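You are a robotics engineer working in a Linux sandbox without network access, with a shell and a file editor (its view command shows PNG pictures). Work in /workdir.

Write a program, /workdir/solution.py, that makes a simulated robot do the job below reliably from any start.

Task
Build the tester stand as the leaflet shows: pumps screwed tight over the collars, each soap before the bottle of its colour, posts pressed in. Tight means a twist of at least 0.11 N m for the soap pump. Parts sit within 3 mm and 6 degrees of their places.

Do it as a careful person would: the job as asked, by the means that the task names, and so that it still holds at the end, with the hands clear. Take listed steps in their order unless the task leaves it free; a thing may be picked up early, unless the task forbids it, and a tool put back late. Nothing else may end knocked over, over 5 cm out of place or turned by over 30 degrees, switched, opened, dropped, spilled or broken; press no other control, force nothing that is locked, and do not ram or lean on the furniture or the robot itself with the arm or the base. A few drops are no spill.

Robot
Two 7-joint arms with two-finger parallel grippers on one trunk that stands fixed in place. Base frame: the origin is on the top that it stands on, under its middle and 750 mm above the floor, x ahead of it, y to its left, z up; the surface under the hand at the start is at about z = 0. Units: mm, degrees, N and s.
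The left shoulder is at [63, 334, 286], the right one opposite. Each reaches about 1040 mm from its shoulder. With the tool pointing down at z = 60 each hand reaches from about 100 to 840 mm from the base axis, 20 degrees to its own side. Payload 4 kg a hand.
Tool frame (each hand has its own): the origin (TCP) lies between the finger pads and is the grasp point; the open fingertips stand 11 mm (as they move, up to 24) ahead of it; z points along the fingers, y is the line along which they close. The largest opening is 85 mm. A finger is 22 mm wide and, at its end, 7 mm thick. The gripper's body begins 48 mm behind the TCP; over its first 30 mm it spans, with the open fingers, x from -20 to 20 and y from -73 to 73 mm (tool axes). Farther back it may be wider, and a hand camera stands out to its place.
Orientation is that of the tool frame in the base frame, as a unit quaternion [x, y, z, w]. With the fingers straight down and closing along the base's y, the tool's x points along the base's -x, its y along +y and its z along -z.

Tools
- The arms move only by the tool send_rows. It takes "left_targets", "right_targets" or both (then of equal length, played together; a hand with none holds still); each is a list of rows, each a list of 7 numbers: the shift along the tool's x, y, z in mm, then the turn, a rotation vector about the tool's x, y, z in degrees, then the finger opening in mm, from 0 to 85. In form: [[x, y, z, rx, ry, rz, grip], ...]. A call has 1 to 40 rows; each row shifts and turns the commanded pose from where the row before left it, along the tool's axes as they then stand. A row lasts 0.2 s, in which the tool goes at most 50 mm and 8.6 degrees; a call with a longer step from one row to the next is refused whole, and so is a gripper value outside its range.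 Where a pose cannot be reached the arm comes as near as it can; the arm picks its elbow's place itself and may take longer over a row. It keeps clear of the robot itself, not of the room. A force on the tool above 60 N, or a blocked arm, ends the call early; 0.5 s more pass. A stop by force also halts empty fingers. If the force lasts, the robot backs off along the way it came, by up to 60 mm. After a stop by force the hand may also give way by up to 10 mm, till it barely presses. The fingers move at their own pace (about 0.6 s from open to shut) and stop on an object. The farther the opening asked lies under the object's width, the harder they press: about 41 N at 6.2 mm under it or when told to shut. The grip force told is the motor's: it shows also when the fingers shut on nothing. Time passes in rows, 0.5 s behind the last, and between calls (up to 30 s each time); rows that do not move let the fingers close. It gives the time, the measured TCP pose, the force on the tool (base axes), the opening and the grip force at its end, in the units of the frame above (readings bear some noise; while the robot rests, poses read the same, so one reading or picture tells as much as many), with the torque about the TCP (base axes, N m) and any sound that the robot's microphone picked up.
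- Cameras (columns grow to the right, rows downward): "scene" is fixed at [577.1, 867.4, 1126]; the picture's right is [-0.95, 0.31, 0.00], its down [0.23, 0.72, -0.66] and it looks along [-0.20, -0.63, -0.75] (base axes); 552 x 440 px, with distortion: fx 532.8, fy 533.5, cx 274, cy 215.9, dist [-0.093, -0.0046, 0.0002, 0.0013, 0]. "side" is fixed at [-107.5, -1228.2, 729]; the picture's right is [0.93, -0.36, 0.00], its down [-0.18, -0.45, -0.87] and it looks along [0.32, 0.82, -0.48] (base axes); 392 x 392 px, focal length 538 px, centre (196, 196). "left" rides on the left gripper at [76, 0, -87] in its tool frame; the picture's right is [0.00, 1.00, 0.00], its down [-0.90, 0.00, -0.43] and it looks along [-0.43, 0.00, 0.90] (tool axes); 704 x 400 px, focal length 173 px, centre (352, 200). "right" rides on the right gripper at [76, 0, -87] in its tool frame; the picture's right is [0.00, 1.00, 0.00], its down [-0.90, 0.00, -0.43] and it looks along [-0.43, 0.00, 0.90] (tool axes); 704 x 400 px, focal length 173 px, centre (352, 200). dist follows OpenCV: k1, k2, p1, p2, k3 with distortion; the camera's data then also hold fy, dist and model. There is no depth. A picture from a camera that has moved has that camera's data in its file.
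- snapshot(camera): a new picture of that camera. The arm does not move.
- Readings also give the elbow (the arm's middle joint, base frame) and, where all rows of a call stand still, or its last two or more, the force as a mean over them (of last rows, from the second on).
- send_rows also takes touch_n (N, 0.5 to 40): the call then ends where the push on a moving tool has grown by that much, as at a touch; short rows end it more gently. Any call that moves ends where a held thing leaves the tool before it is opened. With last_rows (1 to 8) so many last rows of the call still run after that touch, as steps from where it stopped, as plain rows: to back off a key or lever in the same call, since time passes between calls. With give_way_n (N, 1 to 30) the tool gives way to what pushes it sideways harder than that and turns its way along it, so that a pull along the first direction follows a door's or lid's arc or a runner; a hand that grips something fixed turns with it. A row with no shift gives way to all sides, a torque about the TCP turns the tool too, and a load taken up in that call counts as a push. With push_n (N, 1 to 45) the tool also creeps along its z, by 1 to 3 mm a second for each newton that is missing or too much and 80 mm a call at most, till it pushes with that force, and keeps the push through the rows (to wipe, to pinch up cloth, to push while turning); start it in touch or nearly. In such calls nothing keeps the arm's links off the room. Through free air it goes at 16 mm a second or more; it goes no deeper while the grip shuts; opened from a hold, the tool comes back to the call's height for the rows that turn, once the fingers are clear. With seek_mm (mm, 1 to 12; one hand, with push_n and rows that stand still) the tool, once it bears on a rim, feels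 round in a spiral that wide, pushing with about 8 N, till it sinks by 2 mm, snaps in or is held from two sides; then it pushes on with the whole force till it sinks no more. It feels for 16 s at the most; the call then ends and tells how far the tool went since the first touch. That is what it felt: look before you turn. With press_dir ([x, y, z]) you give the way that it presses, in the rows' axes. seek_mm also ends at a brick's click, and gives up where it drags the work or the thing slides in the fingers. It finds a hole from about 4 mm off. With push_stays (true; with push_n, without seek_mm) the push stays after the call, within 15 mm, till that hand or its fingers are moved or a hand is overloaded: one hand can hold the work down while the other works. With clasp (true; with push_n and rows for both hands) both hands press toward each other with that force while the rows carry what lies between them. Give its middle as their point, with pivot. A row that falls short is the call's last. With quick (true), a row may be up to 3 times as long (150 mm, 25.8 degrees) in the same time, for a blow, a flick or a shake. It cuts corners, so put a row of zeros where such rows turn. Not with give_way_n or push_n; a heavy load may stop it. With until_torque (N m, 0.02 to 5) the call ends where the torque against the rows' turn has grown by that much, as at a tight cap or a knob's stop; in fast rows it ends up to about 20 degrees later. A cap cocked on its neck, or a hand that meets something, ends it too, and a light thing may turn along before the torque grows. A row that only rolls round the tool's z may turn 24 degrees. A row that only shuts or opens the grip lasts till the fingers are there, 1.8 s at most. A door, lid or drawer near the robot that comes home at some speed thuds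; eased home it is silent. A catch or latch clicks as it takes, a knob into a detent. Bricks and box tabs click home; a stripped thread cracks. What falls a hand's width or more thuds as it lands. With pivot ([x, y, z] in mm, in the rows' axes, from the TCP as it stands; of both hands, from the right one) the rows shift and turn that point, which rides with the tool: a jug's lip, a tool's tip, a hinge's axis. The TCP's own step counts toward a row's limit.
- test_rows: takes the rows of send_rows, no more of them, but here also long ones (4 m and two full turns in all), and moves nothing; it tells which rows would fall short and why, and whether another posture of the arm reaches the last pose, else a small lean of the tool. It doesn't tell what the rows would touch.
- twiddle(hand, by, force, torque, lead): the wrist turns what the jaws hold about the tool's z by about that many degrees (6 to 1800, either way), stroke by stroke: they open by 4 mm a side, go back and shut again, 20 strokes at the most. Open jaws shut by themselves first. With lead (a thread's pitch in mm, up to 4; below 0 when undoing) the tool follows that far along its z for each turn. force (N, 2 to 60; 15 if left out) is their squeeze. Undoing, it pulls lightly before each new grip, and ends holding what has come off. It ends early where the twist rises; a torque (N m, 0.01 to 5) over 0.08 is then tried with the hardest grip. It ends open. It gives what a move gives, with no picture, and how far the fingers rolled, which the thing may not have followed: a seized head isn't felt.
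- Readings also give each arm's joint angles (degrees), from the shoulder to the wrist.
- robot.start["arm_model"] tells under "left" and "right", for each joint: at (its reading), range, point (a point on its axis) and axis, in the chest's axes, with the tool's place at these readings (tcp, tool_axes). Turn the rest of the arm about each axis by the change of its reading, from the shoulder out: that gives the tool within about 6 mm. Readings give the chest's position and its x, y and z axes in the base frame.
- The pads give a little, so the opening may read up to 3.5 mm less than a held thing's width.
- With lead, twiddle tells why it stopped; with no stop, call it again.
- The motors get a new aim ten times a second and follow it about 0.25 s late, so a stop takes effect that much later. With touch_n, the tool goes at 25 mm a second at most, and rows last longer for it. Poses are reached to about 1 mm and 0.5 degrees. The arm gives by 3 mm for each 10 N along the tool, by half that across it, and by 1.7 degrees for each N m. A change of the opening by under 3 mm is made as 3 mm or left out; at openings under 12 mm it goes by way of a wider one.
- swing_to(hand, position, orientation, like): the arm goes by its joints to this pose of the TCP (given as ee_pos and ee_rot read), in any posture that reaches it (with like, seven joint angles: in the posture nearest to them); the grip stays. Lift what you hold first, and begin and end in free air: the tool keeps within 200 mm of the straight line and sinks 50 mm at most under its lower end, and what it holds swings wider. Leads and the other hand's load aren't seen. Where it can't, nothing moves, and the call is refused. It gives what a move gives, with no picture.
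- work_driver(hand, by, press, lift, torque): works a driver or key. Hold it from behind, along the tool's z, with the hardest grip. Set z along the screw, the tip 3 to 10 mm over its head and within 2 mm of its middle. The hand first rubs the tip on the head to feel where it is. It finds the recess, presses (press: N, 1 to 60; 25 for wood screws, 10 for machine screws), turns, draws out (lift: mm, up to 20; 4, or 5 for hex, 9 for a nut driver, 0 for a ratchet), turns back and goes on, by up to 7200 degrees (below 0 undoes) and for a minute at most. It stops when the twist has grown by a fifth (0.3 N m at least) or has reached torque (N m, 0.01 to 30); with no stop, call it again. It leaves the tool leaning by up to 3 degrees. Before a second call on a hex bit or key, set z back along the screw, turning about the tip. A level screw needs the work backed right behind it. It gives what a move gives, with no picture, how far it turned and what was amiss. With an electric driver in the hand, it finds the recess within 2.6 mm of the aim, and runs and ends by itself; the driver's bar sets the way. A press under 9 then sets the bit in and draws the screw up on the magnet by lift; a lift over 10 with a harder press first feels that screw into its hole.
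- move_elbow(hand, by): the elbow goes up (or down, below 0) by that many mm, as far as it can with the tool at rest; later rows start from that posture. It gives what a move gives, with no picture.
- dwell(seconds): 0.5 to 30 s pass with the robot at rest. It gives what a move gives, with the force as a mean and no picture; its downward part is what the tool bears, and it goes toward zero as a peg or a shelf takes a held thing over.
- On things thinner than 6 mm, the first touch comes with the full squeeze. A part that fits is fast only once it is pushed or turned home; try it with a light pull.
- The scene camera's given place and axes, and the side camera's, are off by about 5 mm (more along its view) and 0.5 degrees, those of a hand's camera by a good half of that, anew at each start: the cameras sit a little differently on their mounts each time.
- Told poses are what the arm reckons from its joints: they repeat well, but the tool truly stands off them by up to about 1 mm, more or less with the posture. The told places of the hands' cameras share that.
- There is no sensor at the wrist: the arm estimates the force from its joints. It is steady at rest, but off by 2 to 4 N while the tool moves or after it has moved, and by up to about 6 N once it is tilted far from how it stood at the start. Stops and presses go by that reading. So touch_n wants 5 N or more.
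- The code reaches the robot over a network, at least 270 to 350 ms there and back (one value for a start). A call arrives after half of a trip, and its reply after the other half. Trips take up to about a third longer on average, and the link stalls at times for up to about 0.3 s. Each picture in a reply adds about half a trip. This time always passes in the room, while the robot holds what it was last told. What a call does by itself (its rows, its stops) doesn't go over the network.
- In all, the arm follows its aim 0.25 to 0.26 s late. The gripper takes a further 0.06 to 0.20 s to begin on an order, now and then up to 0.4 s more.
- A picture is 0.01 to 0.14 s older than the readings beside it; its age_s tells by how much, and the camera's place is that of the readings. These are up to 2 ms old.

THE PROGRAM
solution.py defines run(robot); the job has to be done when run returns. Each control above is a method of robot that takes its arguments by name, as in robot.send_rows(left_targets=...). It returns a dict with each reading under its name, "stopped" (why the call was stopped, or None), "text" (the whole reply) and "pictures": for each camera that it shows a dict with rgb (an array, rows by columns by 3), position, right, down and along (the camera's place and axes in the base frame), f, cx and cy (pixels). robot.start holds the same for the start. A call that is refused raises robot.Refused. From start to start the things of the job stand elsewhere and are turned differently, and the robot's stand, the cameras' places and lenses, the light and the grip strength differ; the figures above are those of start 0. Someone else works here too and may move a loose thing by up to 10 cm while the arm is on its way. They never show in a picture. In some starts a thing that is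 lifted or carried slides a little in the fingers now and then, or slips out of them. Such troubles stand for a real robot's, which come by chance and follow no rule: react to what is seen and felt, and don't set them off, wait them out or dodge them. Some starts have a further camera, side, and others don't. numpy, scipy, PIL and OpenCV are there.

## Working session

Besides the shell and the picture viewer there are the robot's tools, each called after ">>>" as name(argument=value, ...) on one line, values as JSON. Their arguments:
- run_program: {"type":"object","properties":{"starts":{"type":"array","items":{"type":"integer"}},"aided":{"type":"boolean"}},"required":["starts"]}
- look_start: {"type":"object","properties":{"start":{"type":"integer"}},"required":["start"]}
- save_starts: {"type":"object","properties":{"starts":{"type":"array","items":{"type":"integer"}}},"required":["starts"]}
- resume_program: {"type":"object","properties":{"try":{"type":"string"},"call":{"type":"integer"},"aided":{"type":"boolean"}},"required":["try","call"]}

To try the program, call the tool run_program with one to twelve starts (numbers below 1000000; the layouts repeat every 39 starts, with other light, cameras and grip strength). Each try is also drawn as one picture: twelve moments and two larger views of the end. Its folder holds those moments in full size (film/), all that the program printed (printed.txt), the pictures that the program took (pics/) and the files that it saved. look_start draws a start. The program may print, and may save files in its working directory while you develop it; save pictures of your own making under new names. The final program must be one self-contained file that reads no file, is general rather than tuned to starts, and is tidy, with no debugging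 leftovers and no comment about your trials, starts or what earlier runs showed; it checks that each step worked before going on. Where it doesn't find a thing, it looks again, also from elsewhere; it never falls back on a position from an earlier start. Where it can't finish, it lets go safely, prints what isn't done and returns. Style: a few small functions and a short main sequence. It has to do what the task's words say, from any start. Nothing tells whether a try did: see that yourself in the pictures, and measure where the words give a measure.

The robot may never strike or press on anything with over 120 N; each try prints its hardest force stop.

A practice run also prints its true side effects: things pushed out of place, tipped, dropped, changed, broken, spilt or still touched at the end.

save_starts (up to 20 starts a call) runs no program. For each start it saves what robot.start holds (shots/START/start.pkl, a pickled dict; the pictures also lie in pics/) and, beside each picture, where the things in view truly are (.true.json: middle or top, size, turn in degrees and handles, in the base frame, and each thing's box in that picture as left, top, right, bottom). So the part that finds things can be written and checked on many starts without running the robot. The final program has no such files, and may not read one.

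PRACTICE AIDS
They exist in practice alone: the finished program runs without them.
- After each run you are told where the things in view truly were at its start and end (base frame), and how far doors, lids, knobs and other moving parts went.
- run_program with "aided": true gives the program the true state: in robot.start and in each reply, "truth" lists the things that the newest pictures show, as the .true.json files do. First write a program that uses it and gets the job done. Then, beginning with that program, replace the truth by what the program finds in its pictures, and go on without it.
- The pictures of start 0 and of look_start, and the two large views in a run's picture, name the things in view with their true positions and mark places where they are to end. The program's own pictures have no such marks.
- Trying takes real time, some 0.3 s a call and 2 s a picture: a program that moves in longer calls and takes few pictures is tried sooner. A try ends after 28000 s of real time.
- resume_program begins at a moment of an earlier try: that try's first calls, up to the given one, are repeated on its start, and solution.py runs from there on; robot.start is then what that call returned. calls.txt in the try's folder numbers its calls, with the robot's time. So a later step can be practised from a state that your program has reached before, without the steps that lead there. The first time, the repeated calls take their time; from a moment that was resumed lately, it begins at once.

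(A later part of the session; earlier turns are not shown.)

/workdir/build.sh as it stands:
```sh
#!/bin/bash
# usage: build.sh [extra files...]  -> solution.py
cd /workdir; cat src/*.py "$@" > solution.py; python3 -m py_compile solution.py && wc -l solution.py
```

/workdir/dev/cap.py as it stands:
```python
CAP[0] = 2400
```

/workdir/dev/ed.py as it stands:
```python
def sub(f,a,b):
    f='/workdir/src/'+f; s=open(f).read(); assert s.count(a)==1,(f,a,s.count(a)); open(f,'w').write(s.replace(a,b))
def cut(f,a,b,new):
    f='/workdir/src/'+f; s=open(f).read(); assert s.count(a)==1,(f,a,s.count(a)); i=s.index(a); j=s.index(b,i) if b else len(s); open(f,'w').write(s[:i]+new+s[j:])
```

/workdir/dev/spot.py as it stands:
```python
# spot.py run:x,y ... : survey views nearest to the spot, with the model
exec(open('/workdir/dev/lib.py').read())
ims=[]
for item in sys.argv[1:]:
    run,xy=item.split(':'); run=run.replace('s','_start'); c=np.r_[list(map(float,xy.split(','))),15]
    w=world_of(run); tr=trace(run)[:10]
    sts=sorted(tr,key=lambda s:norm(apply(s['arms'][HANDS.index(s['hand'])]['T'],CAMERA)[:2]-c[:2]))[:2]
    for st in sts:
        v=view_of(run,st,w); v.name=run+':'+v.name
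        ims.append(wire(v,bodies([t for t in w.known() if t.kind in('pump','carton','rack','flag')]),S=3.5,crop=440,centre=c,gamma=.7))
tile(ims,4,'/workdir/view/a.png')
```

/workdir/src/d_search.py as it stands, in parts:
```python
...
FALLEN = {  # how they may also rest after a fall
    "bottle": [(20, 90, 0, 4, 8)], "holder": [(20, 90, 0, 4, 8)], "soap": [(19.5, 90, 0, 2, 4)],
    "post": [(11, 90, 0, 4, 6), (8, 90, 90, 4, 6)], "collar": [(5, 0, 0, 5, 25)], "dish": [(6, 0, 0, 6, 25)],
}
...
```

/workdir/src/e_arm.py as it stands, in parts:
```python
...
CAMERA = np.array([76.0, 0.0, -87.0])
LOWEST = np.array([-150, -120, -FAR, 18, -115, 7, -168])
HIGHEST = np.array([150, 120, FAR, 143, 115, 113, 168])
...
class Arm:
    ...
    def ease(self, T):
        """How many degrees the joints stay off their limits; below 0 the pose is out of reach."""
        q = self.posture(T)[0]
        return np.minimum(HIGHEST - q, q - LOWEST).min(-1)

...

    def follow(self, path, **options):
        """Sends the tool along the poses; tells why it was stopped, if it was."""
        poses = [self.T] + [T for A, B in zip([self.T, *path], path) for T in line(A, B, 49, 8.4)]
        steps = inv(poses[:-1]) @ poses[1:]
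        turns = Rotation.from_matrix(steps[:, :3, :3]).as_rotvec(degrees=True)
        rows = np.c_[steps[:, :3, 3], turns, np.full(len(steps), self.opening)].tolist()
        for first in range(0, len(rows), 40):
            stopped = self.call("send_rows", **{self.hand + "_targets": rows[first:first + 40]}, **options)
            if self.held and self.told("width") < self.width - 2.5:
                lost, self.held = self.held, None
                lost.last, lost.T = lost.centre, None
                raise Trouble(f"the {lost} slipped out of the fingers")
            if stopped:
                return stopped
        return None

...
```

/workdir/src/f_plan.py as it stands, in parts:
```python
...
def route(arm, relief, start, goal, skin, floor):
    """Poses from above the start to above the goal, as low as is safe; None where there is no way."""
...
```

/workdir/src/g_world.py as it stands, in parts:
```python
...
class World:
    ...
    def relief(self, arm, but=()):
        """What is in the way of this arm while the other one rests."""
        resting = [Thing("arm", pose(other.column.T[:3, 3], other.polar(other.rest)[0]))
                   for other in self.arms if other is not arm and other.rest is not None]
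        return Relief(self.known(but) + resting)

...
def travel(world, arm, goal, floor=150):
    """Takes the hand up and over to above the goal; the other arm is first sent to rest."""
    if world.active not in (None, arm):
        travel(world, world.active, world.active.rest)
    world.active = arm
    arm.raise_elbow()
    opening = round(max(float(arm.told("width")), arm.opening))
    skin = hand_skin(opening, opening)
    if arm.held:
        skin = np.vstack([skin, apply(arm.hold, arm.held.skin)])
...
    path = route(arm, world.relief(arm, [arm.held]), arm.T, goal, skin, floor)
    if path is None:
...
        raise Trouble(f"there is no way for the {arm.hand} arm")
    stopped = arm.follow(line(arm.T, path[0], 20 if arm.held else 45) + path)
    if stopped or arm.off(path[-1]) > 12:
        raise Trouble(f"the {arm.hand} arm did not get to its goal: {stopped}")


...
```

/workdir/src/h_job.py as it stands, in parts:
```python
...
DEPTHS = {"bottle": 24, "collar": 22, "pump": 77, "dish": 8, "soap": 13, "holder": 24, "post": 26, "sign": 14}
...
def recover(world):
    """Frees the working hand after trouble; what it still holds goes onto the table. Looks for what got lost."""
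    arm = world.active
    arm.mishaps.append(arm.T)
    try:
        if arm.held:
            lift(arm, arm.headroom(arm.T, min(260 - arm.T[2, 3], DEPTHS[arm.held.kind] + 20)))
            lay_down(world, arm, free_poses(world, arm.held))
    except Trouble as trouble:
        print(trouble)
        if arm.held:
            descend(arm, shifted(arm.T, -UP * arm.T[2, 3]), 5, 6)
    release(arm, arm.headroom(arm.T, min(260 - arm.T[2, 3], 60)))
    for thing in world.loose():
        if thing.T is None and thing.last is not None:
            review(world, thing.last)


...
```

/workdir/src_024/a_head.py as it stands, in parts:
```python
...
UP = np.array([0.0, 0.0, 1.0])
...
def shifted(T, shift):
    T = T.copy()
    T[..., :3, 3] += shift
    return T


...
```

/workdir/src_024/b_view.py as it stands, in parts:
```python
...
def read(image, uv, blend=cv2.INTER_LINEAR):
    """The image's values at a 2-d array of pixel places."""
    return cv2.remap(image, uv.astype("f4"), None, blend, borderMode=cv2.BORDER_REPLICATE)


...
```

```bash
cd /workdir && python3 - <<'E'
exec(open('/workdir/dev/ed.py').read())
cut('e_arm.py','    def headroom(','    def follow(','''    def headroom(self, T, rise):
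        """As much of this rise from the pose as the tool can make."""
        return next((z for z in np.arange(rise, 0, -5) if self.ease(shifted(T, z * UP)) > -2), 0)

''')
sub('h_job.py','arm.headroom(min(260 - arm.T[2, 3], DEPTHS','arm.headroom(arm.T, min(260 - arm.T[2, 3], DEPTHS')
sub('h_job.py','arm.headroom(min(260 - arm.T[2, 3], 60','arm.headroom(arm.T, min(260 - arm.T[2, 3], 60')
sub('g_world.py','''    path = route(arm, world.relief(arm, [arm.held]), arm.T, goal, skin, floor)
    if path is None:
''','''    floor = min(floor, *[T[2, 3] + arm.headroom(T, floor - T[2, 3]) if T[2, 3] < floor else floor for T in (arm.T, goal)])
    path = route(arm, world.relief(arm, [arm.held]), arm.T, goal, skin, floor)
    if path is None:
        arm.mishaps.append(goal)
''')
E
sed -i 's/for ti in (6,7,8,9,10,11)/for ti in (8,10,11)/' dev/u8.py; python3 dev/u8.py | tail -36 | cut -c1-200 | grep -v "yaw -"
```

```text
left [267.8 450.0 340.0 yaw 30.0 lean 0.0] [ 30. 240. 340.   0.   0.  -0.]
right [267.8 -210.0 340.0 yaw 30.0 lean 0.0] [ 30. 240. 340.   0.   0.   0.]
[(dish, '[-1.9 206.8 0.0 yaw 94.9 lean 0.0]'), (dish, '[-104.0 54.8 0.0 yaw 177.3 lean 0.0]'), (yellow soap, '[69.4 138.1 0.0 yaw 72.1 lean 0.0]'), (None mast, '[0.0 0.0 0.0 yaw 0.0 lean 0.0]')]
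left [[inf inf inf inf inf inf inf inf inf inf inf inf inf inf inf inf inf inf inf]
 [inf inf inf inf inf inf inf inf inf inf inf inf inf inf inf inf inf inf inf]
 [inf inf inf inf inf inf inf inf inf inf inf inf inf inf inf inf inf inf inf]]
right [[inf inf inf inf inf inf inf inf inf inf inf inf inf inf inf inf inf inf inf]
 [inf inf inf inf inf inf inf inf inf inf inf inf inf inf inf inf inf inf inf]
 [inf inf inf inf inf inf inf inf inf inf inf inf inf inf inf inf inf inf inf]]
-5 [-104.1 54.5 29.2 yaw 72.3 lean 5.0] -2.0 -10000.0 -20.0 [120.  35.  -0. 125.  -2.  25. 170.] [-20.   58.3 -98. ] [-57.2   9.6 125.1]
-5 [-104.0 54.5 29.2 yaw 87.3 lean 5.0] 9.0 -10000.0 -22.0 [119.  34.  -0. 126.  -5.  24. 159.] [ -16.3   39.3 -350. ] [-67.1   6.  376.5]
-5 [-104.0 54.5 29.2 yaw 102.3 lean 5.0] 16.0 -10000.0 -26.0 [118.  34.  -0. 126.  -8.  23. 148.] [ -32.5   32.5 -350. ] [-58.8  -0.  375. ]
5 [-103.9 55.2 29.2 yaw 72.3 lean 5.0] 1.0 -91.0 13.0 [122.  32.  -0. 135.   8.   8. 157.] [-11.   36.8  18.8] [-72.7  31.9  11.5]
5 [-104.0 55.2 29.2 yaw 87.3 lean 5.0] 3.0 -4.0 14.0 [123.  32.  -0. 134.  15.  10. 134.] [-25.   31.  -66.5] [-74.   34.6  97.6]
5 [-104.1 55.2 29.2 yaw 102.3 lean 5.0] 4.0 -43.0 14.0 [124.  32.  -0. 134.  19.  11. 115.] [-16.  -31.5 -28.8] [-132.    35.4   59.3]
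10 [-103.8 55.5 29.3 yaw 72.3 lean 10.0] -4.0 -89.0 39.0 [123.  32.  -0. 140. 109.   3.  56.] [-11.   36.8  18.8] [-73.1  30.8  12.7]
10 [-104.0 55.5 29.3 yaw 87.3 lean 10.0] -1.0 9.0 41.0 [126.  32.  -0. 139.  77.   6.  70.] [11.  31.9 18.8] [-71.7  61.5   8.9]
10 [-104.2 55.5 29.3 yaw 102.3 lean 10.0] 2.0 -89.0 40.0 [128.  32.  -0. 137.  60.   9.  71.] [-11.  -31.9  18.8] [-132.4   34.9   12.7]
[[-175.0, 175.0], [-126.0, 126.0], [-175.0, 175.0], [2.0, 145.0], [-175.0, 175.0], [-117.0, 117.0], [-175.0, 175.0]]
```

```bash
cd /workdir && sed -i 's/18, -115, 7, -168/18, -115, 5, -168/' src/e_arm.py && (python3 dev/fake.py 022_start4  > /tmp/f1.txt 2>&1 &  python3 dev/fake.py 024_start1 > /tmp/f2.txt 2>&1; wait); cat /tmp/f1.txt /tmp/f2.txt | cut -c1-200 | uniq
```

```text
  . STEP pump at [-106, 19] [505.8 504.3 17.8 yaw -169.7 lean 79.6] [3.7 3.8] inf None
  . STEP pump at [-34, 19] [554.8 449.6 15.0 yaw 60.0 lean 90.4] [3.3] inf None
   no route left [308.2 147.2 183.0 yaw -36.4 lean 0.0] [-69.4 -199.2 29.3 yaw -10.4 lean 10.0] [ 36.4   9.9  -0.  121.5  -0.   48.6   0. ] [ 98.1  50.   -0.   85.1 -13.9  46.2 -78. ]
   no route left [308.2 147.2 183.0 yaw -36.4 lean 0.0] [-69.4 -199.2 29.3 yaw 169.6 lean 10.0] [ 36.4   9.9  -0.  121.5  -0.   48.6   0. ] [ 98.1  50.   -0.   85.1 -13.9  46.2 102. ]
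   no route left [308.2 147.2 183.0 yaw -36.4 lean 0.0] [-69.4 -199.2 31.8 yaw -10.4 lean 10.0] [ 36.4   9.9  -0.  121.5  -0.   48.6   0. ] [ 98.1  49.7  -0.   85.  -13.8  46.5 -78.1]
  . STEP dish at [38, -62] [-104.0 54.8 0.0 yaw 177.3 lean 0.0] [3.8] inf None
  . STEP pink soap at [-34, -62] [178.4 -246.1 0.0 yaw -176.1 lean 0.0] [3.3] inf None
022_start4 not done [pump at [38, 19]] cpu 151 robot 904 calls 305
  . STEP pump at [-106, 19] [15.0 185.0 14.4 yaw 0.0 lean 90.0] [3.  3.8 inf] inf None
   no route right [38.0 185.0 156.4 yaw 180.0 lean 45.0] [38.0 255.0 26.4 yaw -180.0 lean 45.0] [ 69.1  46.9   0.   82.2 -43.   75.5 131.5] [ 71.4  66.1   0.   66.2 -44.8  72.  132.5]
  . STEP pump at [-34, 19] [267.6 341.2 22.3 yaw 18.7 lean 73.0] [3.8 inf] inf None
  . STEP pump at [38, 19] [290.0 521.5 13.4 yaw -101.7 lean 86.3] [inf] 10.60 None
  . STEP pump at [38, 19] [155.0 -60.0 14.4 yaw 0.0 lean 90.0] [4.7] inf None
   no route left [111.1 -466.1 30.8 yaw 41.8 lean 45.0] [283.4 99.9 42.8 yaw -135.2 lean 45.0] [ 71.8  74.9  -0.   42.7 -52.6  54.7 -84.5] [ 79.9  48.2  -0.  117.7  45.9  54.   14.3]
   no route left [112.9 -464.5 29.3 yaw -138.2 lean 55.0] [283.7 96.7 41.3 yaw 59.8 lean 55.0] [ 68.9  76.8  -0.   47.  -67.6  56.  110.3] [  78.    57.2   -0.   102.5   35.6   70.8 -165.8]
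024_start1 not done [] cpu 109 robot 1192 calls 372
```

```bash
cd /workdir
./build.sh dev/dbg.py dev/cap.py
```

```text
1659 solution.py
```

>>> run_program(starts=[4,6,7,8,13,14,15,16,17,18,20,22], aided=true)

```text
start 4: the program crashed; ended at 22 s after 5 calls; force stops 0; side effects: none; picture: runs/025_start4/film.png
truly, at the start (base frame, mm): tester stand base middle [335.0, 87.0, 18.0], turned -133.0 degrees; ginger tester bottle middle [600.0, 359.0, 46.0], turned 29.0 degrees; tester collar middle [631.0, 443.0, 5.0], turned 13.0 degrees; soap dish middle [-2.0, 206.0, 9.0], turned -55.0 degrees; round ginger soap middle [69.0, 138.0, 11.0], turned -20.0 degrees; lotus tester bottle middle [239.0, 389.0, 46.0], turned 166.0 degrees; tester collar middle [205.0, 306.0, 5.0], turned 77.0 degrees; soap dish middle [-69.0, -198.0, 9.0], turned 12.0 degrees; round lotus soap middle [178.0, -246.0, 11.0], turned 39.0 degrees; seaweed tester bottle middle [447.0, 319.0, 46.0], turned -71.0 degrees; tester collar middle [371.0, 346.0, 5.0], turned -113.0 degrees; soap dish middle [-101.0, 55.0, 9.0], turned -120.0 degrees; round seaweed soap middle [149.0, 193.0, 11.0], turned -93.0 degrees; scent strip holder middle [111.0, -19.0, 37.0], turned -38.0 degrees; hand care sign middle [142.0, -138.0, 36.0], turned -156.0 degrees; soap pump middle [604.0, 161.0, 10.0], turned -67.0 degrees
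truly, at the end (base frame, mm): tester stand base middle [335.0, 87.0, 18.0], turned -133.0 degrees; ginger tester bottle middle [600.0, 359.0, 46.0], turned 29.0 degrees; tester collar middle [631.0, 443.0, 5.0], turned 13.0 degrees; soap dish middle [-2.0, 206.0, 9.0], turned -55.0 degrees; round ginger soap middle [69.0, 138.0, 11.0], turned -20.0 degrees; lotus tester bottle middle [239.0, 389.0, 46.0], turned 166.0 degrees; tester collar middle [205.0, 306.0, 5.0], turned 77.0 degrees; soap dish middle [-69.0, -198.0, 9.0], turned 12.0 degrees; round lotus soap middle [178.0, -246.0, 11.0], turned 39.0 degrees; seaweed tester bottle middle [447.0, 319.0, 46.0], turned -71.0 degrees; tester collar middle [371.0, 346.0, 5.0], turned -113.0 degrees; soap dish middle [-101.0, 55.0, 9.0], turned -120.0 degrees; round seaweed soap middle [149.0, 193.0, 11.0], turned -93.0 degrees; scent strip holder middle [111.0, -19.0, 37.0], turned -38.0 degrees; hand care sign middle [142.0, -138.0, 36.0], turned -156.0 degrees; soap pump middle [604.0, 161.0, 10.0], turned -67.0 degrees
Traceback (most recent call last):
  File "solution.py", line 1655, in run
    _run(robot)
    ~~~~^^^^^^^
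  File "solution.py", line 1573, in run
    wake(world)
    ~~~~^^^^^^^
  File "solution.py", line 1059, in wake
    arm.rest = next((T for T in rests if route(arm, relief, arm.T, T, skin, 340)), home)
               ~~~~^^^^^^^^^^^^^^^^^^^^^^^^^^^^^^^^^^^^^^^^^^^^^^^^^^^^^^^^^^^^^^^^^^^^^
  File "solution.py", line 1059, in <genexpr>
    arm.rest = next((T for T in rests if route(arm, relief, arm.T, T, skin, 340)), home)
                                         ~~~~~^^^^^^^^^^^^^^^^^^^^^^^^^^^^^^^^^^
  File "solution.py", line 769, in route
    for gap in relief.gaps(apply(path, skin), (15, 4.5, 1.5)):
               ~~~~~~~~~~~^^^^^^^^^^^^^^^^^^^^^^^^^^^^^^^^^^^
  File "solution.py", line 733, in gaps
    gaps.append(np.where(z + headroom > -layers[..., 1], -FAR, z - layers[..., 0]).min(-1))
                ~~~~~~~~~~~~~~~~~~~~~~~~~~~~~~~~~~~~~~~~~~~~~~~~~~~~~~~~~~~~~~~~~~~~~~^^^^
ValueError: zero-size array to reduction operation minimum which has no identity

start 6: the program ran to its end; ended at 1937 s after 631 calls; force stops 0; side effects: none; picture: runs/025_start6/film.png
truly, at the start (base frame, mm): tester stand base middle [416.0, -44.0, 18.0], turned -88.0 degrees; ginger tester bottle middle [210.0, 365.0, 46.0], turned 119.0 degrees; tester collar middle [266.0, -37.0, 5.0], turned 106.0 degrees; soap dish middle [169.0, -89.0, 9.0], turned 46.0 degrees; round ginger soap middle [405.0, -438.0, 11.0], turned -22.0 degrees; lotus tester bottle middle [625.0, 235.0, 46.0], turned -101.0 degrees; tester collar middle [338.0, 420.0, 5.0], turned 20.0 degrees; soap dish middle [205.0, -292.0, 9.0], turned -21.0 degrees; round lotus soap middle [425.0, -526.0, 11.0], turned -151.0 degrees; seaweed tester bottle middle [310.0, 315.0, 46.0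], turned -28.0 degrees; tester collar middle [160.0, 200.0, 5.0], turned -166.0 degrees; soap dish middle [196.0, -447.0, 9.0], turned 90.0 degrees; round seaweed soap middle [680.0, -344.0, 11.0], turned 158.0 degrees; scent strip holder middle [329.0, -399.0, 37.0], turned -38.0 degrees; hand care sign middle [498.0, -385.0, 36.0], turned -87.0 degrees; soap pump middle [324.0, 289.0, 14.0], turned 129.0 degrees
truly, at the end (base frame, mm): tester stand base middle [416.0, -44.0, 18.0], turned -88.0 degrees; ginger tester bottle middle [432.0, 63.0, 58.0], turned -177.0 degrees; tester collar middle [431.0, 63.0, 87.0], turned 89.0 degrees; soap dish middle [352.0, -11.0, 21.0], turned 97.0 degrees; round ginger soap middle [351.0, 61.0, 28.0], turned 83.0 degrees; lotus tester bottle middle [434.0, -9.0, 58.0], turned -177.0 degrees; tester collar middle [435.0, -81.0, 87.0], turned -97.0 degrees; soap dish middle [349.0, 61.0, 21.0], turned 38.0 degrees; round lotus soap middle [352.0, -12.0, 28.0], turned -128.0 degrees; seaweed tester bottle middle [436.0, -81.0, 58.0], turned 2.0 degrees; tester collar middle [434.0, -8.0, 87.0], turned -74.0 degrees; soap dish middle [354.0, -83.0, 21.0], turned -109.0 degrees; round seaweed soap middle [355.0, -83.0, 28.0], turned -98.0 degrees; scent strip holder middle [439.0, -155.0, 49.0], turned 55.0 degrees; hand care sign middle [495.0, -41.0, 167.0], turned -88.0 degrees; soap pump middle [427.0, 63.0, 76.0], turned -102.0 degrees
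dish at [-106, -62]: the fingers did not get hold of the dish
not done: []
{'t': 1936.5, 'n': 631, 'pics': 148} 159

start 7: the program ran to its end; ended at 1960 s after 632 calls; force stops 0; side effects: none; picture: runs/025_start7/film.png
truly, at the start (base frame, mm): tester stand base middle [395.0, -17.0, 18.0], turned -91.0 degrees; ginger tester bottle middle [384.0, 440.0, 46.0], turned 171.0 degrees; tester collar middle [425.0, 358.0, 5.0], turned 74.0 degrees; soap dish middle [320.0, -304.0, 9.0], turned -107.0 degrees; round ginger soap middle [388.0, -412.0, 11.0], turned -159.0 degrees; lotus tester bottle middle [244.0, 172.0, 46.0], turned 108.0 degrees; tester collar middle [444.0, 458.0, 5.0], turned 88.0 degrees; soap dish middle [192.0, -134.0, 9.0], turned 85.0 degrees; round lotus soap middle [208.0, -332.0, 11.0], turned -29.0 degrees; seaweed tester bottle middle [352.0, 270.0, 46.0], turned 162.0 degrees; tester collar middle [422.0, 200.0, 5.0], turned 44.0 degrees; soap dish middle [307.0, -474.0, 9.0], turned 69.0 degrees; round seaweed soap middle [401.0, -297.0, 11.0], turned 104.0 degrees; scent strip holder middle [168.0, -488.0, 37.0], turned 3.0 degrees; hand care sign middle [534.0, -361.0, 36.0], turned -94.0 degrees; soap pump middle [241.0, 432.0, 12.0], turned -137.0 degrees
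truly, at the end (base frame, mm): tester stand base middle [395.0, -17.0, 18.0], turned -91.0 degrees; ginger tester bottle middle [415.0, 89.0, 58.0], turned 91.0 degrees; tester collar middle [414.0, 17.0, 87.0], turned 17.0 degrees; soap dish middle [332.0, 17.0, 21.0], turned 79.0 degrees; round ginger soap middle [333.0, 89.0, 30.0], turned -139.0 degrees; lotus tester bottle middle [414.0, 17.0, 58.0], turned -89.0 degrees; tester collar middle [414.0, -55.0, 87.0], turned 79.0 degrees; soap dish middle [333.0, 90.0, 24.0], turned 164.0 degrees; round lotus soap middle [333.0, 17.0, 28.0], turned 172.0 degrees; seaweed tester bottle middle [413.0, -55.0, 58.0], turned 91.0 degrees; tester collar middle [415.0, 89.0, 87.0], turned 119.0 degrees; soap dish middle [332.0, -55.0, 21.0], turned -119.0 degrees; round seaweed soap middle [334.0, -55.0, 28.0], turned 125.0 degrees; scent strip holder middle [413.0, -129.0, 49.0], turned 42.0 degrees; hand care sign middle [474.0, -18.0, 167.0], turned 90.0 degrees; soap pump middle [410.0, 90.0, 76.0], turned -106.0 degrees
not done: []
{'t': 1959.4, 'n': 632, 'pics': 148} 163

start 8: the program ran to its end; ended at 1786 s after 590 calls; force stops 0; side effects: none; picture: runs/025_start8/film.png
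truly, at the start (base frame, mm): tester stand base middle [411.0, -62.0, 18.0], turned -90.0 degrees; ginger tester bottle middle [382.0, 374.0, 46.0], turned -28.0 degrees; tester collar middle [120.0, 132.0, 5.0], turned -17.0 degrees; soap dish middle [412.0, -408.0, 9.0], turned 118.0 degrees; round ginger soap middle [362.0, -574.0, 11.0], turned -91.0 degrees; lotus tester bottle middle [652.0, 261.0, 46.0], turned 78.0 degrees; tester collar middle [242.0, 327.0, 5.0], turned -102.0 degrees; soap dish middle [173.0, -275.0, 9.0], turned 87.0 degrees; round lotus soap middle [212.0, -67.0, 11.0], turned -8.0 degrees; seaweed tester bottle middle [316.0, 425.0, 46.0], turned -7.0 degrees; tester collar middle [377.0, 151.0, 5.0], turned 24.0 degrees; soap dish middle [473.0, -524.0, 9.0], turned -118.0 degrees; round seaweed soap middle [392.0, -275.0, 11.0], turned -132.0 degrees; scent strip holder middle [217.0, -431.0, 37.0], turned 23.0 degrees; hand care sign middle [571.0, -383.0, 36.0], turned -98.0 degrees; soap pump middle [408.0, 299.0, 12.0], turned 140.0 degrees
truly, at the end (base frame, mm): tester stand base middle [411.0, -62.0, 18.0], turned -90.0 degrees; ginger tester bottle middle [430.0, 44.0, 58.0], turned 2.0 degrees; tester collar middle [431.0, -100.0, 87.0], turned -41.0 degrees; soap dish middle [349.0, -101.0, 21.0], turned -161.0 degrees; round ginger soap middle [347.0, 44.0, 28.0], turned -79.0 degrees; lotus tester bottle middle [430.0, -28.0, 58.0], turned 2.0 degrees; tester collar middle [431.0, -28.0, 87.0], turned -19.0 degrees; soap dish middle [347.0, 44.0, 21.0], turned -27.0 degrees; round lotus soap middle [350.0, -29.0, 28.0], turned 75.0 degrees; seaweed tester bottle middle [430.0, -100.0, 58.0], turned -88.0 degrees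; tester collar middle [430.0, 44.0, 87.0], turned 152.0 degrees; soap dish middle [348.0, -29.0, 21.0], turned 92.0 degrees; round seaweed soap middle [350.0, -100.0, 28.0], turned 160.0 degrees; scent strip holder middle [431.0, -174.0, 49.0], turned 43.0 degrees; hand care sign middle [491.0, -61.0, 167.0], turned -90.0 degrees; soap pump middle [426.0, -100.0, 76.0], turned -87.0 degrees
collar at [-106, 19]: the fingers did not get hold of the collar
not done: []
{'t': 1786.1, 'n': 590, 'pics': 138} 159

start 13: the program ran to its end; ended at 2101 s after 658 calls; force stops 0; side effects: none; picture: runs/025_start13/film.png
truly, at the start (base frame, mm): tester stand base middle [346.0, 163.0, 18.0], turned 91.0 degrees; ginger tester bottle middle [156.0, 290.0, 46.0], turned -68.0 degrees; tester collar middle [679.0, 456.0, 5.0], turned 40.0 degrees; soap dish middle [616.0, -114.0, 9.0], turned -172.0 degrees; round ginger soap middle [165.0, -22.0, 11.0], turned -27.0 degrees; lotus tester bottle middle [632.0, 572.0, 46.0], turned -26.0 degrees; tester collar middle [175.0, 143.0, 5.0], turned 34.0 degrees; soap dish middle [366.0, -65.0, 9.0], turned -60.0 degrees; round lotus soap middle [330.0, -217.0, 11.0], turned 68.0 degrees; seaweed tester bottle middle [604.0, 427.0, 46.0], turned -66.0 degrees; tester collar middle [227.0, 422.0, 5.0], turned -13.0 degrees; soap dish middle [142.0, -185.0, 9.0], turned 175.0 degrees; round seaweed soap middle [243.0, -72.0, 11.0], turned 75.0 degrees; scent strip holder middle [178.0, -282.0, 37.0], turned 38.0 degrees; hand care sign middle [454.0, -150.0, 36.0], turned -103.0 degrees; soap pump middle [268.0, 596.0, 12.0], turned 170.0 degrees
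truly, at the end (base frame, mm): tester stand base middle [346.0, 163.0, 18.0], turned 91.0 degrees; ginger tester bottle middle [329.0, 57.0, 58.0], turned 3.0 degrees; tester collar middle [330.0, 57.0, 87.0], turned -147.0 degrees; soap dish middle [410.0, 131.0, 21.0], turned -26.0 degrees; round ginger soap middle [411.0, 59.0, 28.0], turned -31.0 degrees; lotus tester bottle middle [328.0, 129.0, 58.0], turned -87.0 degrees; tester collar middle [328.0, 128.0, 87.0], turned 125.0 degrees; soap dish middle [411.0, 59.0, 21.0], turned -71.0 degrees; round lotus soap middle [410.0, 131.0, 28.0], turned 82.0 degrees; seaweed tester bottle middle [326.0, 200.0, 58.0], turned -178.0 degrees; tester collar middle [327.0, 201.0, 87.0], turned -162.0 degrees; soap dish middle [408.0, 203.0, 21.0], turned 148.0 degrees; round seaweed soap middle [408.0, 202.0, 28.0], turned 97.0 degrees; scent strip holder middle [324.0, 274.0, 49.0], turned 13.0 degrees; hand care sign middle [266.0, 162.0, 167.0], turned -89.0 degrees; soap pump middle [332.0, 127.0, 76.0], turned 77.0 degrees
dish at [38, -62]: the dish slipped out of the fingers
not done: []
{'t': 2100.8, 'n': 658, 'pics': 153} 171

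start 14: the program ran to its end; ended at 1888 s after 603 calls; force stops 0; side effects: none; picture: runs/025_start14/film.png
truly, at the start (base frame, mm): tester stand base middle [338.0, 88.0, 18.0], turned -92.0 degrees; ginger tester bottle middle [312.0, 409.0, 46.0], turned -121.0 degrees; tester collar middle [158.0, 509.0, 5.0], turned 67.0 degrees; soap dish middle [386.0, -279.0, 9.0], turned -135.0 degrees; round ginger soap middle [271.0, -391.0, 11.0], turned -133.0 degrees; lotus tester bottle middle [159.0, 313.0, 46.0], turned -120.0 degrees; tester collar middle [146.0, 170.0, 5.0], turned 70.0 degrees; soap dish middle [122.0, 54.0, 9.0], turned 2.0 degrees; round lotus soap middle [116.0, -84.0, 11.0], turned 51.0 degrees; seaweed tester bottle middle [76.0, 422.0, 46.0], turned 26.0 degrees; tester collar middle [348.0, 311.0, 5.0], turned -13.0 degrees; soap dish middle [322.0, -154.0, 9.0], turned -89.0 degrees; round seaweed soap middle [549.0, -229.0, 11.0], turned 70.0 degrees; scent strip holder middle [258.0, -224.0, 37.0], turned -86.0 degrees; hand care sign middle [466.0, -268.0, 36.0], turned -90.0 degrees; soap pump middle [304.0, 333.0, 12.0], turned 140.0 degrees
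truly, at the end (base frame, mm): tester stand base middle [338.0, 88.0, 18.0], turned -92.0 degrees; ginger tester bottle middle [361.0, 193.0, 58.0], turned -91.0 degrees; tester collar middle [356.0, 49.0, 87.0], turned -84.0 degrees; soap dish middle [277.0, 125.0, 21.0], turned -36.0 degrees; round ginger soap middle [281.0, 196.0, 28.0], turned -81.0 degrees; lotus tester bottle middle [359.0, 122.0, 58.0], turned -92.0 degrees; tester collar middle [359.0, 122.0, 87.0], turned 176.0 degrees; soap dish middle [280.0, 197.0, 21.0], turned 31.0 degrees; round lotus soap middle [278.0, 125.0, 28.0], turned 124.0 degrees; seaweed tester bottle middle [356.0, 49.0, 58.0], turned 179.0 degrees; tester collar middle [361.0, 193.0, 87.0], turned 18.0 degrees; soap dish middle [274.0, 53.0, 21.0], turned -6.0 degrees; round seaweed soap middle [275.0, 52.0, 28.0], turned -9.0 degrees; scent strip holder middle [353.0, -25.0, 49.0], turned -162.0 degrees; hand care sign middle [418.0, 84.0, 167.0], turned -92.0 degrees; soap pump middle [351.0, 51.0, 76.0], turned -108.0 degrees
not done: []
{'t': 1887.6, 'n': 603, 'pics': 137} 148

start 15: the program ran to its end; ended at 1988 s after 635 calls; force stops 0; side effects: none; picture: runs/025_start15/film.png
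truly, at the start (base frame, mm): tester stand base middle [350.0, -115.0, 18.0], turned -87.0 degrees; ginger tester bottle middle [228.0, 117.0, 46.0], turned -110.0 degrees; tester collar middle [174.0, -25.0, 5.0], turned -179.0 degrees; soap dish middle [68.0, -138.0, 9.0], turned 137.0 degrees; round ginger soap middle [335.0, -379.0, 11.0], turned 55.0 degrees; lotus tester bottle middle [100.0, 206.0, 46.0], turned 106.0 degrees; tester collar middle [153.0, 100.0, 5.0], turned 165.0 degrees; soap dish middle [451.0, -399.0, 9.0], turned -7.0 degrees; round lotus soap middle [329.0, -563.0, 11.0], turned 2.0 degrees; seaweed tester bottle middle [273.0, 228.0, 46.0], turned -4.0 degrees; tester collar middle [181.0, 206.0, 5.0], turned -36.0 degrees; soap dish middle [126.0, -426.0, 9.0], turned -109.0 degrees; round seaweed soap middle [240.0, -364.0, 11.0], turned 140.0 degrees; scent strip holder middle [382.0, -488.0, 37.0], turned -54.0 degrees; hand care sign middle [534.0, -425.0, 36.0], turned -90.0 degrees; soap pump middle [294.0, 264.0, 13.0], turned 177.0 degrees
truly, at the end (base frame, mm): tester stand base middle [350.0, -115.0, 18.0], turned -87.0 degrees; ginger tester bottle middle [363.0, -8.0, 58.0], turned -176.0 degrees; tester collar middle [367.0, -79.0, 87.0], turned 174.0 degrees; soap dish middle [283.0, -13.0, 21.0], turned 71.0 degrees; round ginger soap middle [283.0, -12.0, 28.0], turned 101.0 degrees; lotus tester bottle middle [368.0, -80.0, 58.0], turned -176.0 degrees; tester collar middle [364.0, -9.0, 87.0], turned -153.0 degrees; soap dish middle [286.0, -84.0, 21.0], turned -163.0 degrees; round lotus soap middle [288.0, -84.0, 28.0], turned 128.0 degrees; seaweed tester bottle middle [371.0, -152.0, 58.0], turned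 3.0 degrees; tester collar middle [372.0, -152.0, 87.0], turned 0.0 degrees; soap dish middle [290.0, -157.0, 21.0], turned 73.0 degrees; round seaweed soap middle [290.0, -156.0, 28.0], turned -175.0 degrees; scent strip holder middle [376.0, -225.0, 49.0], turned 61.0 degrees; hand care sign middle [534.0, -425.0, 36.0], turned -90.0 degrees; soap pump middle [363.0, -79.0, 76.0], turned -104.0 degrees
collar at [-34, 19]: the fingers did not get hold of the collar
post at [-100, 79]: no hand gets at the post
post at [-100, 79]: the post does not come up
post at [100, 79]: no hand gets at the post
post at [100, 79]: no hand gets at the post
post at [100, 79]: no hand gets at the post
post at [100, 79]: no hand gets at the post
post at [100, 79]: no hand gets at the post
post at [100, 79]: no hand gets at the post
post at [100, 79]: no hand gets at the post
not done: [post at [100, 79], sign at [0, 79]]
{'t': 1987.7, 'n': 635, 'pics': 143} 185

start 16: the program ran to its end; ended at 2013 s after 646 calls; force stops 0; side effects: none; picture: runs/025_start16/film.png
truly, at the start (base frame, mm): tester stand base middle [385.0, 98.0, 18.0], turned -87.0 degrees; ginger tester bottle middle [141.0, 426.0, 46.0], turned -150.0 degrees; tester collar middle [136.0, 275.0, 5.0], turned 179.0 degrees; soap dish middle [319.0, -166.0, 9.0], turned 79.0 degrees; round ginger soap middle [445.0, -213.0, 11.0], turned 163.0 degrees; lotus tester bottle middle [603.0, 567.0, 46.0], turned 117.0 degrees; tester collar middle [214.0, 206.0, 5.0], turned -35.0 degrees; soap dish middle [632.0, -251.0, 9.0], turned -27.0 degrees; round lotus soap middle [679.0, -159.0, 11.0], turned -132.0 degrees; seaweed tester bottle middle [331.0, 471.0, 46.0], turned -9.0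 degrees; tester collar middle [241.0, 324.0, 5.0], turned -145.0 degrees; soap dish middle [295.0, -405.0, 9.0], turned 90.0 degrees; round seaweed soap middle [140.0, -202.0, 11.0], turned -102.0 degrees; scent strip holder middle [182.0, -1.0, 37.0], turned -28.0 degrees; hand care sign middle [526.0, -235.0, 36.0], turned -78.0 degrees; soap pump middle [290.0, 417.0, 12.0], turned 96.0 degrees
truly, at the end (base frame, mm): tester stand base middle [385.0, 98.0, 18.0], turned -87.0 degrees; ginger tester bottle middle [399.0, 205.0, 58.0], turned -176.0 degrees; tester collar middle [405.0, 61.0, 87.0], turned -62.0 degrees; soap dish middle [321.0, 130.0, 21.0], turned 169.0 degrees; round ginger soap middle [318.0, 202.0, 28.0], turned 107.0 degrees; lotus tester bottle middle [403.0, 133.0, 58.0], turned 94.0 degrees; tester collar middle [400.0, 205.0, 87.0], turned 52.0 degrees; soap dish middle [318.0, 202.0, 21.0], turned 91.0 degrees; round lotus soap middle [322.0, 128.0, 28.0], turned 130.0 degrees; seaweed tester bottle middle [406.0, 61.0, 58.0], turned 4.0 degrees; tester collar middle [402.0, 133.0, 87.0], turned -93.0 degrees; soap dish middle [324.0, 58.0, 21.0], turned -111.0 degrees; round seaweed soap middle [325.0, 58.0, 28.0], turned -156.0 degrees; scent strip holder middle [410.0, -13.0, 49.0], turned -32.0 degrees; hand care sign middle [465.0, 102.0, 167.0], turned -87.0 degrees; soap pump middle [398.0, 134.0, 76.0], turned -106.0 degrees
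pump at [-34, 19]: no hand gets at the pump
not done: []
{'t': 2012.8, 'n': 646, 'pics': 153} 167

start 17: the program ran to its end; ended at 1874 s after 599 calls; force stops 0; side effects: none; picture: runs/025_start17/film.png
truly, at the start (base frame, mm): tester stand base middle [398.0, -8.0, 18.0], turned -92.0 degrees; ginger tester bottle middle [593.0, 370.0, 46.0], turned 35.0 degrees; tester collar middle [397.0, 397.0, 5.0], turned -35.0 degrees; soap dish middle [347.0, -361.0, 9.0], turned -168.0 degrees; round ginger soap middle [316.0, -446.0, 11.0], turned -108.0 degrees; lotus tester bottle middle [628.0, 279.0, 46.0], turned -27.0 degrees; tester collar middle [311.0, 443.0, 5.0], turned -138.0 degrees; soap dish middle [168.0, -40.0, 9.0], turned -31.0 degrees; round lotus soap middle [236.0, 52.0, 11.0], turned -118.0 degrees; seaweed tester bottle middle [151.0, 66.0, 46.0], turned 171.0 degrees; tester collar middle [245.0, 168.0, 5.0], turned -139.0 degrees; soap dish middle [294.0, -239.0, 9.0], turned -68.0 degrees; round seaweed soap middle [192.0, -316.0, 11.0], turned -114.0 degrees; scent strip holder middle [620.0, -269.0, 37.0], turned 71.0 degrees; hand care sign middle [478.0, -347.0, 36.0], turned -121.0 degrees; soap pump middle [410.0, 232.0, 12.0], turned -5.0 degrees
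truly, at the end (base frame, mm): tester stand base middle [398.0, -8.0, 18.0], turned -92.0 degrees; ginger tester bottle middle [421.0, 97.0, 58.0], turned 89.0 degrees; tester collar middle [420.0, 96.0, 87.0], turned -37.0 degrees; soap dish middle [337.0, 28.0, 21.0], turned -45.0 degrees; round ginger soap middle [339.0, 99.0, 28.0], turned -30.0 degrees; lotus tester bottle middle [418.0, 25.0, 58.0], turned -92.0 degrees; tester collar middle [418.0, 25.0, 87.0], turned 167.0 degrees; soap dish middle [339.0, 99.0, 21.0], turned 47.0 degrees; round lotus soap middle [337.0, 27.0, 28.0], turned -118.0 degrees; seaweed tester bottle middle [415.0, -47.0, 58.0], turned -91.0 degrees; tester collar middle [415.0, -47.0, 87.0], turned -57.0 degrees; soap dish middle [333.0, -44.0, 21.0], turned -141.0 degrees; round seaweed soap middle [334.0, -45.0, 28.0], turned -166.0 degrees; scent strip holder middle [413.0, -121.0, 49.0], turned -172.0 degrees; hand care sign middle [477.0, -12.0, 167.0], turned -92.0 degrees; soap pump middle [411.0, -46.0, 76.0], turned -108.0 degrees
not done: []
{'t': 1873.5, 'n': 599, 'pics': 137} 154

start 18: the program ran to its end; ended at 1868 s after 604 calls; force stops 0; side effects: none; picture: runs/025_start18/film.png
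truly, at the start (base frame, mm): tester stand base middle [367.0, 100.0, 18.0], turned 173.0 degrees; ginger tester bottle middle [339.0, 624.0, 46.0], turned -114.0 degrees; tester collar middle [587.0, 420.0, 5.0], turned -83.0 degrees; soap dish middle [378.0, -71.0, 9.0], turned -10.0 degrees; round ginger soap middle [596.0, -274.0, 11.0], turned 179.0 degrees; lotus tester bottle middle [299.0, 405.0, 46.0], turned -30.0 degrees; tester collar middle [220.0, 450.0, 5.0], turned -60.0 degrees; soap dish middle [412.0, -172.0, 9.0], turned 26.0 degrees; round lotus soap middle [285.0, -366.0, 11.0], turned 146.0 degrees; seaweed tester bottle middle [150.0, 268.0, 46.0], turned -177.0 degrees; tester collar middle [209.0, 546.0, 5.0], turned -172.0 degrees; soap dish middle [212.0, -147.0, 9.0], turned -100.0 degrees; round seaweed soap middle [462.0, -89.0, 11.0], turned 165.0 degrees; scent strip holder middle [373.0, -310.0, 37.0], turned 62.0 degrees; hand care sign middle [521.0, -169.0, 36.0], turned -89.0 degrees; soap pump middle [326.0, 349.0, 43.0], turned -144.0 degrees
truly, at the end (base frame, mm): tester stand base middle [367.0, 100.0, 18.0], turned 173.0 degrees; ginger tester bottle middle [470.0, 69.0, 58.0], turned -96.0 degrees; tester collar middle [470.0, 70.0, 87.0], turned 167.0 degrees; soap dish middle [480.0, 150.0, 21.0], turned -21.0 degrees; round ginger soap middle [480.0, 149.0, 28.0], turned -49.0 degrees; lotus tester bottle middle [398.0, 78.0, 58.0], turned -5.0 degrees; tester collar middle [326.0, 86.0, 87.0], turned -123.0 degrees; soap dish middle [409.0, 159.0, 21.0], turned 12.0 degrees; round lotus soap middle [408.0, 158.0, 28.0], turned 124.0 degrees; seaweed tester bottle middle [327.0, 86.0, 58.0], turned -96.0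 degrees; tester collar middle [398.0, 78.0, 87.0], turned 103.0 degrees; soap dish middle [336.0, 167.0, 21.0], turned -101.0 degrees; round seaweed soap middle [334.0, 166.0, 28.0], turned -132.0 degrees; scent strip holder middle [254.0, 94.0, 49.0], turned -60.0 degrees; hand care sign middle [358.0, 21.0, 167.0], turned -7.0 degrees; soap pump middle [329.0, 90.0, 76.0], turned 153.0 degrees
pump at [-106, 19]: no hand gets at the pump
not done: []
{'t': 1868.2, 'n': 604, 'pics': 139} 154

start 20: the program ran to its end; ended at 1912 s after 611 calls; force stops 0; side effects: none; picture: runs/025_start20/film.png
truly, at the start (base frame, mm): tester stand base middle [402.0, 142.0, 18.0], turned -91.0 degrees; ginger tester bottle middle [410.0, 584.0, 46.0], turned 6.0 degrees; tester collar middle [265.0, 593.0, 5.0], turned 145.0 degrees; soap dish middle [268.0, -150.0, 9.0], turned 81.0 degrees; round ginger soap middle [156.0, -278.0, 11.0], turned -127.0 degrees; lotus tester bottle middle [293.0, 474.0, 46.0], turned -71.0 degrees; tester collar middle [253.0, 272.0, 5.0], turned 61.0 degrees; soap dish middle [196.0, 60.0, 9.0], turned 17.0 degrees; round lotus soap middle [451.0, -300.0, 11.0], turned -111.0 degrees; seaweed tester bottle middle [190.0, 175.0, 46.0], turned -80.0 degrees; tester collar middle [316.0, 337.0, 5.0], turned -170.0 degrees; soap dish middle [405.0, -224.0, 9.0], turned -92.0 degrees; round seaweed soap middle [114.0, 40.0, 11.0], turned -93.0 degrees; scent strip holder middle [449.0, -104.0, 37.0], turned -19.0 degrees; hand care sign middle [547.0, -206.0, 36.0], turned -68.0 degrees; soap pump middle [542.0, 460.0, 55.0], turned -90.0 degrees
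truly, at the end (base frame, mm): tester stand base middle [402.0, 142.0, 18.0], turned -91.0 degrees; ginger tester bottle middle [422.0, 247.0, 58.0], turned 1.0 degrees; tester collar middle [420.0, 176.0, 87.0], turned 66.0 degrees; soap dish middle [338.0, 104.0, 21.0], turned 163.0 degrees; round ginger soap middle [341.0, 249.0, 28.0], turned -124.0 degrees; lotus tester bottle middle [421.0, 175.0, 58.0], turned -90.0 degrees; tester collar middle [423.0, 247.0, 87.0], turned 39.0 degrees; soap dish middle [340.0, 177.0, 21.0], turned 101.0 degrees; round lotus soap middle [339.0, 177.0, 28.0], turned 7.0 degrees; seaweed tester bottle middle [420.0, 103.0, 58.0], turned 1.0 degrees; tester collar middle [420.0, 104.0, 87.0], turned 153.0 degrees; soap dish middle [341.0, 249.0, 21.0], turned -21.0 degrees; round seaweed soap middle [338.0, 105.0, 28.0], turned -9.0 degrees; scent strip holder middle [418.0, 30.0, 49.0], turned -98.0 degrees; hand care sign middle [481.0, 141.0, 167.0], turned -91.0 degrees; soap pump middle [417.0, 175.0, 76.0], turned -92.0 degrees
yellow bottle at [-106, 19]: there is no room for the pump
there is no room for the pump
not done: []
{'t': 1911.7, 'n': 611, 'pics': 145} 164

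start 22: the program ran to its end; ended at 1732 s after 577 calls; force stops 0; side effects: none; picture: runs/025_start22/film.png
truly, at the start (base frame, mm): tester stand base middle [417.0, -64.0, 18.0], turned 94.0 degrees; ginger tester bottle middle [114.0, 109.0, 46.0], turned -136.0 degrees; tester collar middle [172.0, 29.0, 5.0], turned 112.0 degrees; soap dish middle [158.0, -78.0, 9.0], turned 15.0 degrees; round ginger soap middle [341.0, -330.0, 11.0], turned -145.0 degrees; lotus tester bottle middle [354.0, 321.0, 46.0], turned -115.0 degrees; tester collar middle [240.0, -54.0, 5.0], turned 29.0 degrees; soap dish middle [441.0, -476.0, 9.0], turned -3.0 degrees; round lotus soap middle [249.0, -415.0, 11.0], turned -92.0 degrees; seaweed tester bottle middle [339.0, 234.0, 46.0], turned -69.0 degrees; tester collar middle [597.0, 270.0, 5.0], turned -35.0 degrees; soap dish middle [313.0, -530.0, 9.0], turned -150.0 degrees; round seaweed soap middle [468.0, -327.0, 11.0], turned 5.0 degrees; scent strip holder middle [159.0, -293.0, 37.0], turned 154.0 degrees; hand care sign middle [537.0, -402.0, 36.0], turned -94.0 degrees; soap pump middle [296.0, 276.0, 43.0], turned 35.0 degrees
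truly, at the end (base frame, mm): tester stand base middle [417.0, -64.0, 18.0], turned 94.0 degrees; ginger tester bottle middle [405.0, -171.0, 58.0], turned -85.0 degrees; tester collar middle [406.0, -172.0, 87.0], turned 124.0 degrees; soap dish middle [487.0, -166.0, 21.0], turned 92.0 degrees; round ginger soap middle [486.0, -166.0, 28.0], turned -135.0 degrees; lotus tester bottle middle [400.0, -100.0, 58.0], turned -85.0 degrees; tester collar middle [400.0, -99.0, 87.0], turned 48.0 degrees; soap dish middle [482.0, -93.0, 21.0], turned 119.0 degrees; round lotus soap middle [482.0, -94.0, 28.0], turned -24.0 degrees; seaweed tester bottle middle [395.0, -28.0, 58.0], turned -175.0 degrees; tester collar middle [396.0, -29.0, 87.0], turned -140.0 degrees; soap dish middle [477.0, -21.0, 21.0], turned -90.0 degrees; round seaweed soap middle [477.0, -21.0, 28.0], turned -3.0 degrees; scent strip holder middle [390.0, 45.0, 49.0], turned 52.0 degrees; hand care sign middle [338.0, -70.0, 167.0], turned 94.0 degrees; soap pump middle [405.0, -101.0, 76.0], turned 78.0 degrees
pump at [-106, 19]: no hand gets at the pump
pump at [38, 19]: the fingers met something on their way to the pump
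pump at [38, 19]: no hand gets at the pump
pump at [38, 19]: no hand gets at the pump
pump at [38, 19]: no hand gets at the pump
pump at [38, 19]: no hand gets at the pump
pump at [38, 19]: no hand gets at the pump
pump at [38, 19]: no hand gets at the pump
not done: [pump at [38, 19]]
{'t': 1732.0, 'n': 577, 'pics': 142} 195
```

```bash
cd /workdir; for s in 6 7 8 13 14 18 20; do echo "== $s"; grep -h -E "^#[0-9]+ t[0-9]+ c[0-9]+ (seat|stroke|pump) " runs/025_start$s/log.txt | awk '{ if($4=="pump") printf "N%.0f ", $NF; else if($4=="seat") printf "S(%.0f z%.1f %.1f) ", $5,$6,$7; else if($0 ~ /torque/) printf "T%.0f ", $7; } END{print ""}'; done; grep -n TROUBLE runs/025_start*/log.txt | cut -c1-150 | uniq -f 5
```

```text
== 6
N-137 S(54 z-0.9 -2.0) N-102 S(19 z1.3 0.9) N-97 S(14 z0.2 -0.3) N-95 S(12 z1.0 0.5) N-95 T722 N-103 N-2 S(-81 z2.2 -4.2) N-102 S(19 z-0.1 -0.5) N-99 S(16 z4.7 4.3) N-100 S(17 z1.5 0.9) N-99 T732 N-108 N170 S(107 z1.2 1.4) N-111 S(28 z0.2 -0.0) N-94 S(11 z1.1 0.6) N-97 S(14 z-0.6 -1.0) N-98 T722 N-108 
== 7
N-108 S(25 z-4.0 -4.5) N-69 S(-14 z0.1 -1.2) N-96 S(13 z6.4 0.4) N-97 S(14 z0.2 -1.2) N-98 T737 N-105 N-169 S(86 z0.2 -0.5) N-96 S(13 z1.0 -0.7) N-99 S(16 z1.6 0.1) N-100 S(17 z1.6 0.3) N-98 T728 N-105 N156 S(121 z1.0 -0.2) N-97 S(14 z0.4 -0.1) N-97 S(14 z-0.1 -0.7) N-97 S(14 z1.1 0.5) N-92 T729 N-97 
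== 8
N128 S(149 z0.6 -4.9) N-92 S(9 z1.9 1.1) N-95 S(12 z1.3 0.2) N-102 S(19 z2.0 1.0) N-98 T723 N-105 N-94 S(11 z0.3 -0.3) N-102 S(19 z0.5 -1.0) N-102 S(19 z-0.5 -0.9) N-96 S(13 z1.1 0.4) N-102 T732 N-110 N-165 S(82 z0.3 -0.1) N109 S(168 z-0.0 -4.8) N-81 T723 N-87 
== 13
N-40 S(-43 z0.2 -5.2) N-68 S(-15 z1.4 0.3) N-97 S(14 z-0.0 -0.9) N-98 S(15 z0.7 -0.2) N-96 T732 N-105 N-123 S(40 z-0.4 -0.5) N-110 S(27 z0.5 -0.3) N-96 S(13 z0.6 -0.2) N-99 S(16 z0.9 0.4) N-98 T722 N-105 N-142 S(59 z0.8 -0.1) N-101 S(18 z0.5 -0.4) N-96 S(13 z1.6 0.9) N-103 S(20 z1.1 0.6) N-97 T723 N-109 
== 14
N-139 S(56 z1.3 0.9) N-97 S(14 z0.1 -0.6) N-97 S(14 z0.9 -0.3) N-97 S(14 z0.1 -0.6) N-99 T722 N-111 N-159 S(76 z0.7 0.3) N-97 S(14 z0.4 -0.3) N-96 S(13 z-0.0 -0.7) N-94 S(11 z1.0 0.1) N-93 T722 N-104 N53 S(-136 z6.5 1.2) N-97 S(14 z6.3 0.4) N-96 S(13 z0.6 0.1) N-97 S(14 z-0.1 -0.8) N-96 T732 N-105 
== 18
N-26 S(-57 z-0.0 -0.5) N-96 S(13 z0.5 0.1) N-99 S(16 z1.1 0.5) N-98 S(15 z0.6 0.1) N-93 T722 N-102 N-99 S(16 z6.0 -0.2) N-95 S(12 z0.5 0.5) N-91 S(8 z-0.4 -0.8) N-99 S(16 z0.4 -0.0) N-98 T723 N-108 N-86 S(3 z0.9 0.7) N-100 S(17 z-0.0 -0.4) N-97 S(14 z1.2 0.9) N-96 S(13 z6.5 0.4) N-99 T732 N-110 
== 20
N111 S(166 z-0.2 -1.4) N-98 S(15 z1.3 0.6) N-98 S(15 z6.0 5.8) N-102 S(19 z0.9 0.8) N-103 T722 N-112 N-105 S(22 z-0.5 -5.7) N-83 T722 N-90 N100 S(177 z1.7 1.1) N-97 S(14 z-0.1 -0.7) N-102 S(19 z0.1 -0.6) N-97 S(14 z1.4 1.0) N-102 T731 N-112 
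runs/025_start13/log.txt:765:#488 t1702 c134 TROUBLE dish at [38, -62] the dish slipped out of the fingers 
runs/025_start15/log.txt:192:#104 t290 c43 TROUBLE collar at [-34, 19] the fingers did not get hold of the collar 
runs/025_start15/log.txt:914:#566 t1816 c155 TROUBLE post at [-100, 79] no hand gets at the post 
runs/025_start15/log.txt:946:#587 t1858 c159 TROUBLE post at [-100, 79] the post does not come up 
runs/025_start15/log.txt:991:#619 t1939 c167 TROUBLE post at [100, 79] no hand gets at the post 
runs/025_start16/log.txt:395:#234 t761 c75 TROUBLE pump at [-34, 19] no hand gets at the pump 
runs/025_start18/log.txt:254:#137 t372 c52 TROUBLE pump at [-106, 19] no hand gets at the pump 
runs/025_start20/log.txt:85:#46 t145 c32 TROUBLE yellow bottle at [-106, 19] there is no room for the pump 
runs/025_start22/log.txt:252:#136 t375 c55 TROUBLE pump at [-106, 19] no hand gets at the pump 
runs/025_start22/log.txt:563:#351 t1162 c107 TROUBLE pump at [38, 19] the fingers met something on their way to the pump 
runs/025_start22/log.txt:579:#361 t1185 c112 TROUBLE pump at [38, 19] no hand gets at the pump 
runs/025_start6/log.txt:685:#436 t1482 c111 TROUBLE dish at [-106, -62] the fingers did not get hold of the dish 
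runs/025_start8/log.txt:159:#86 t243 c39 TROUBLE collar at [-106, 19] the fingers did not get hold of the collar 
```

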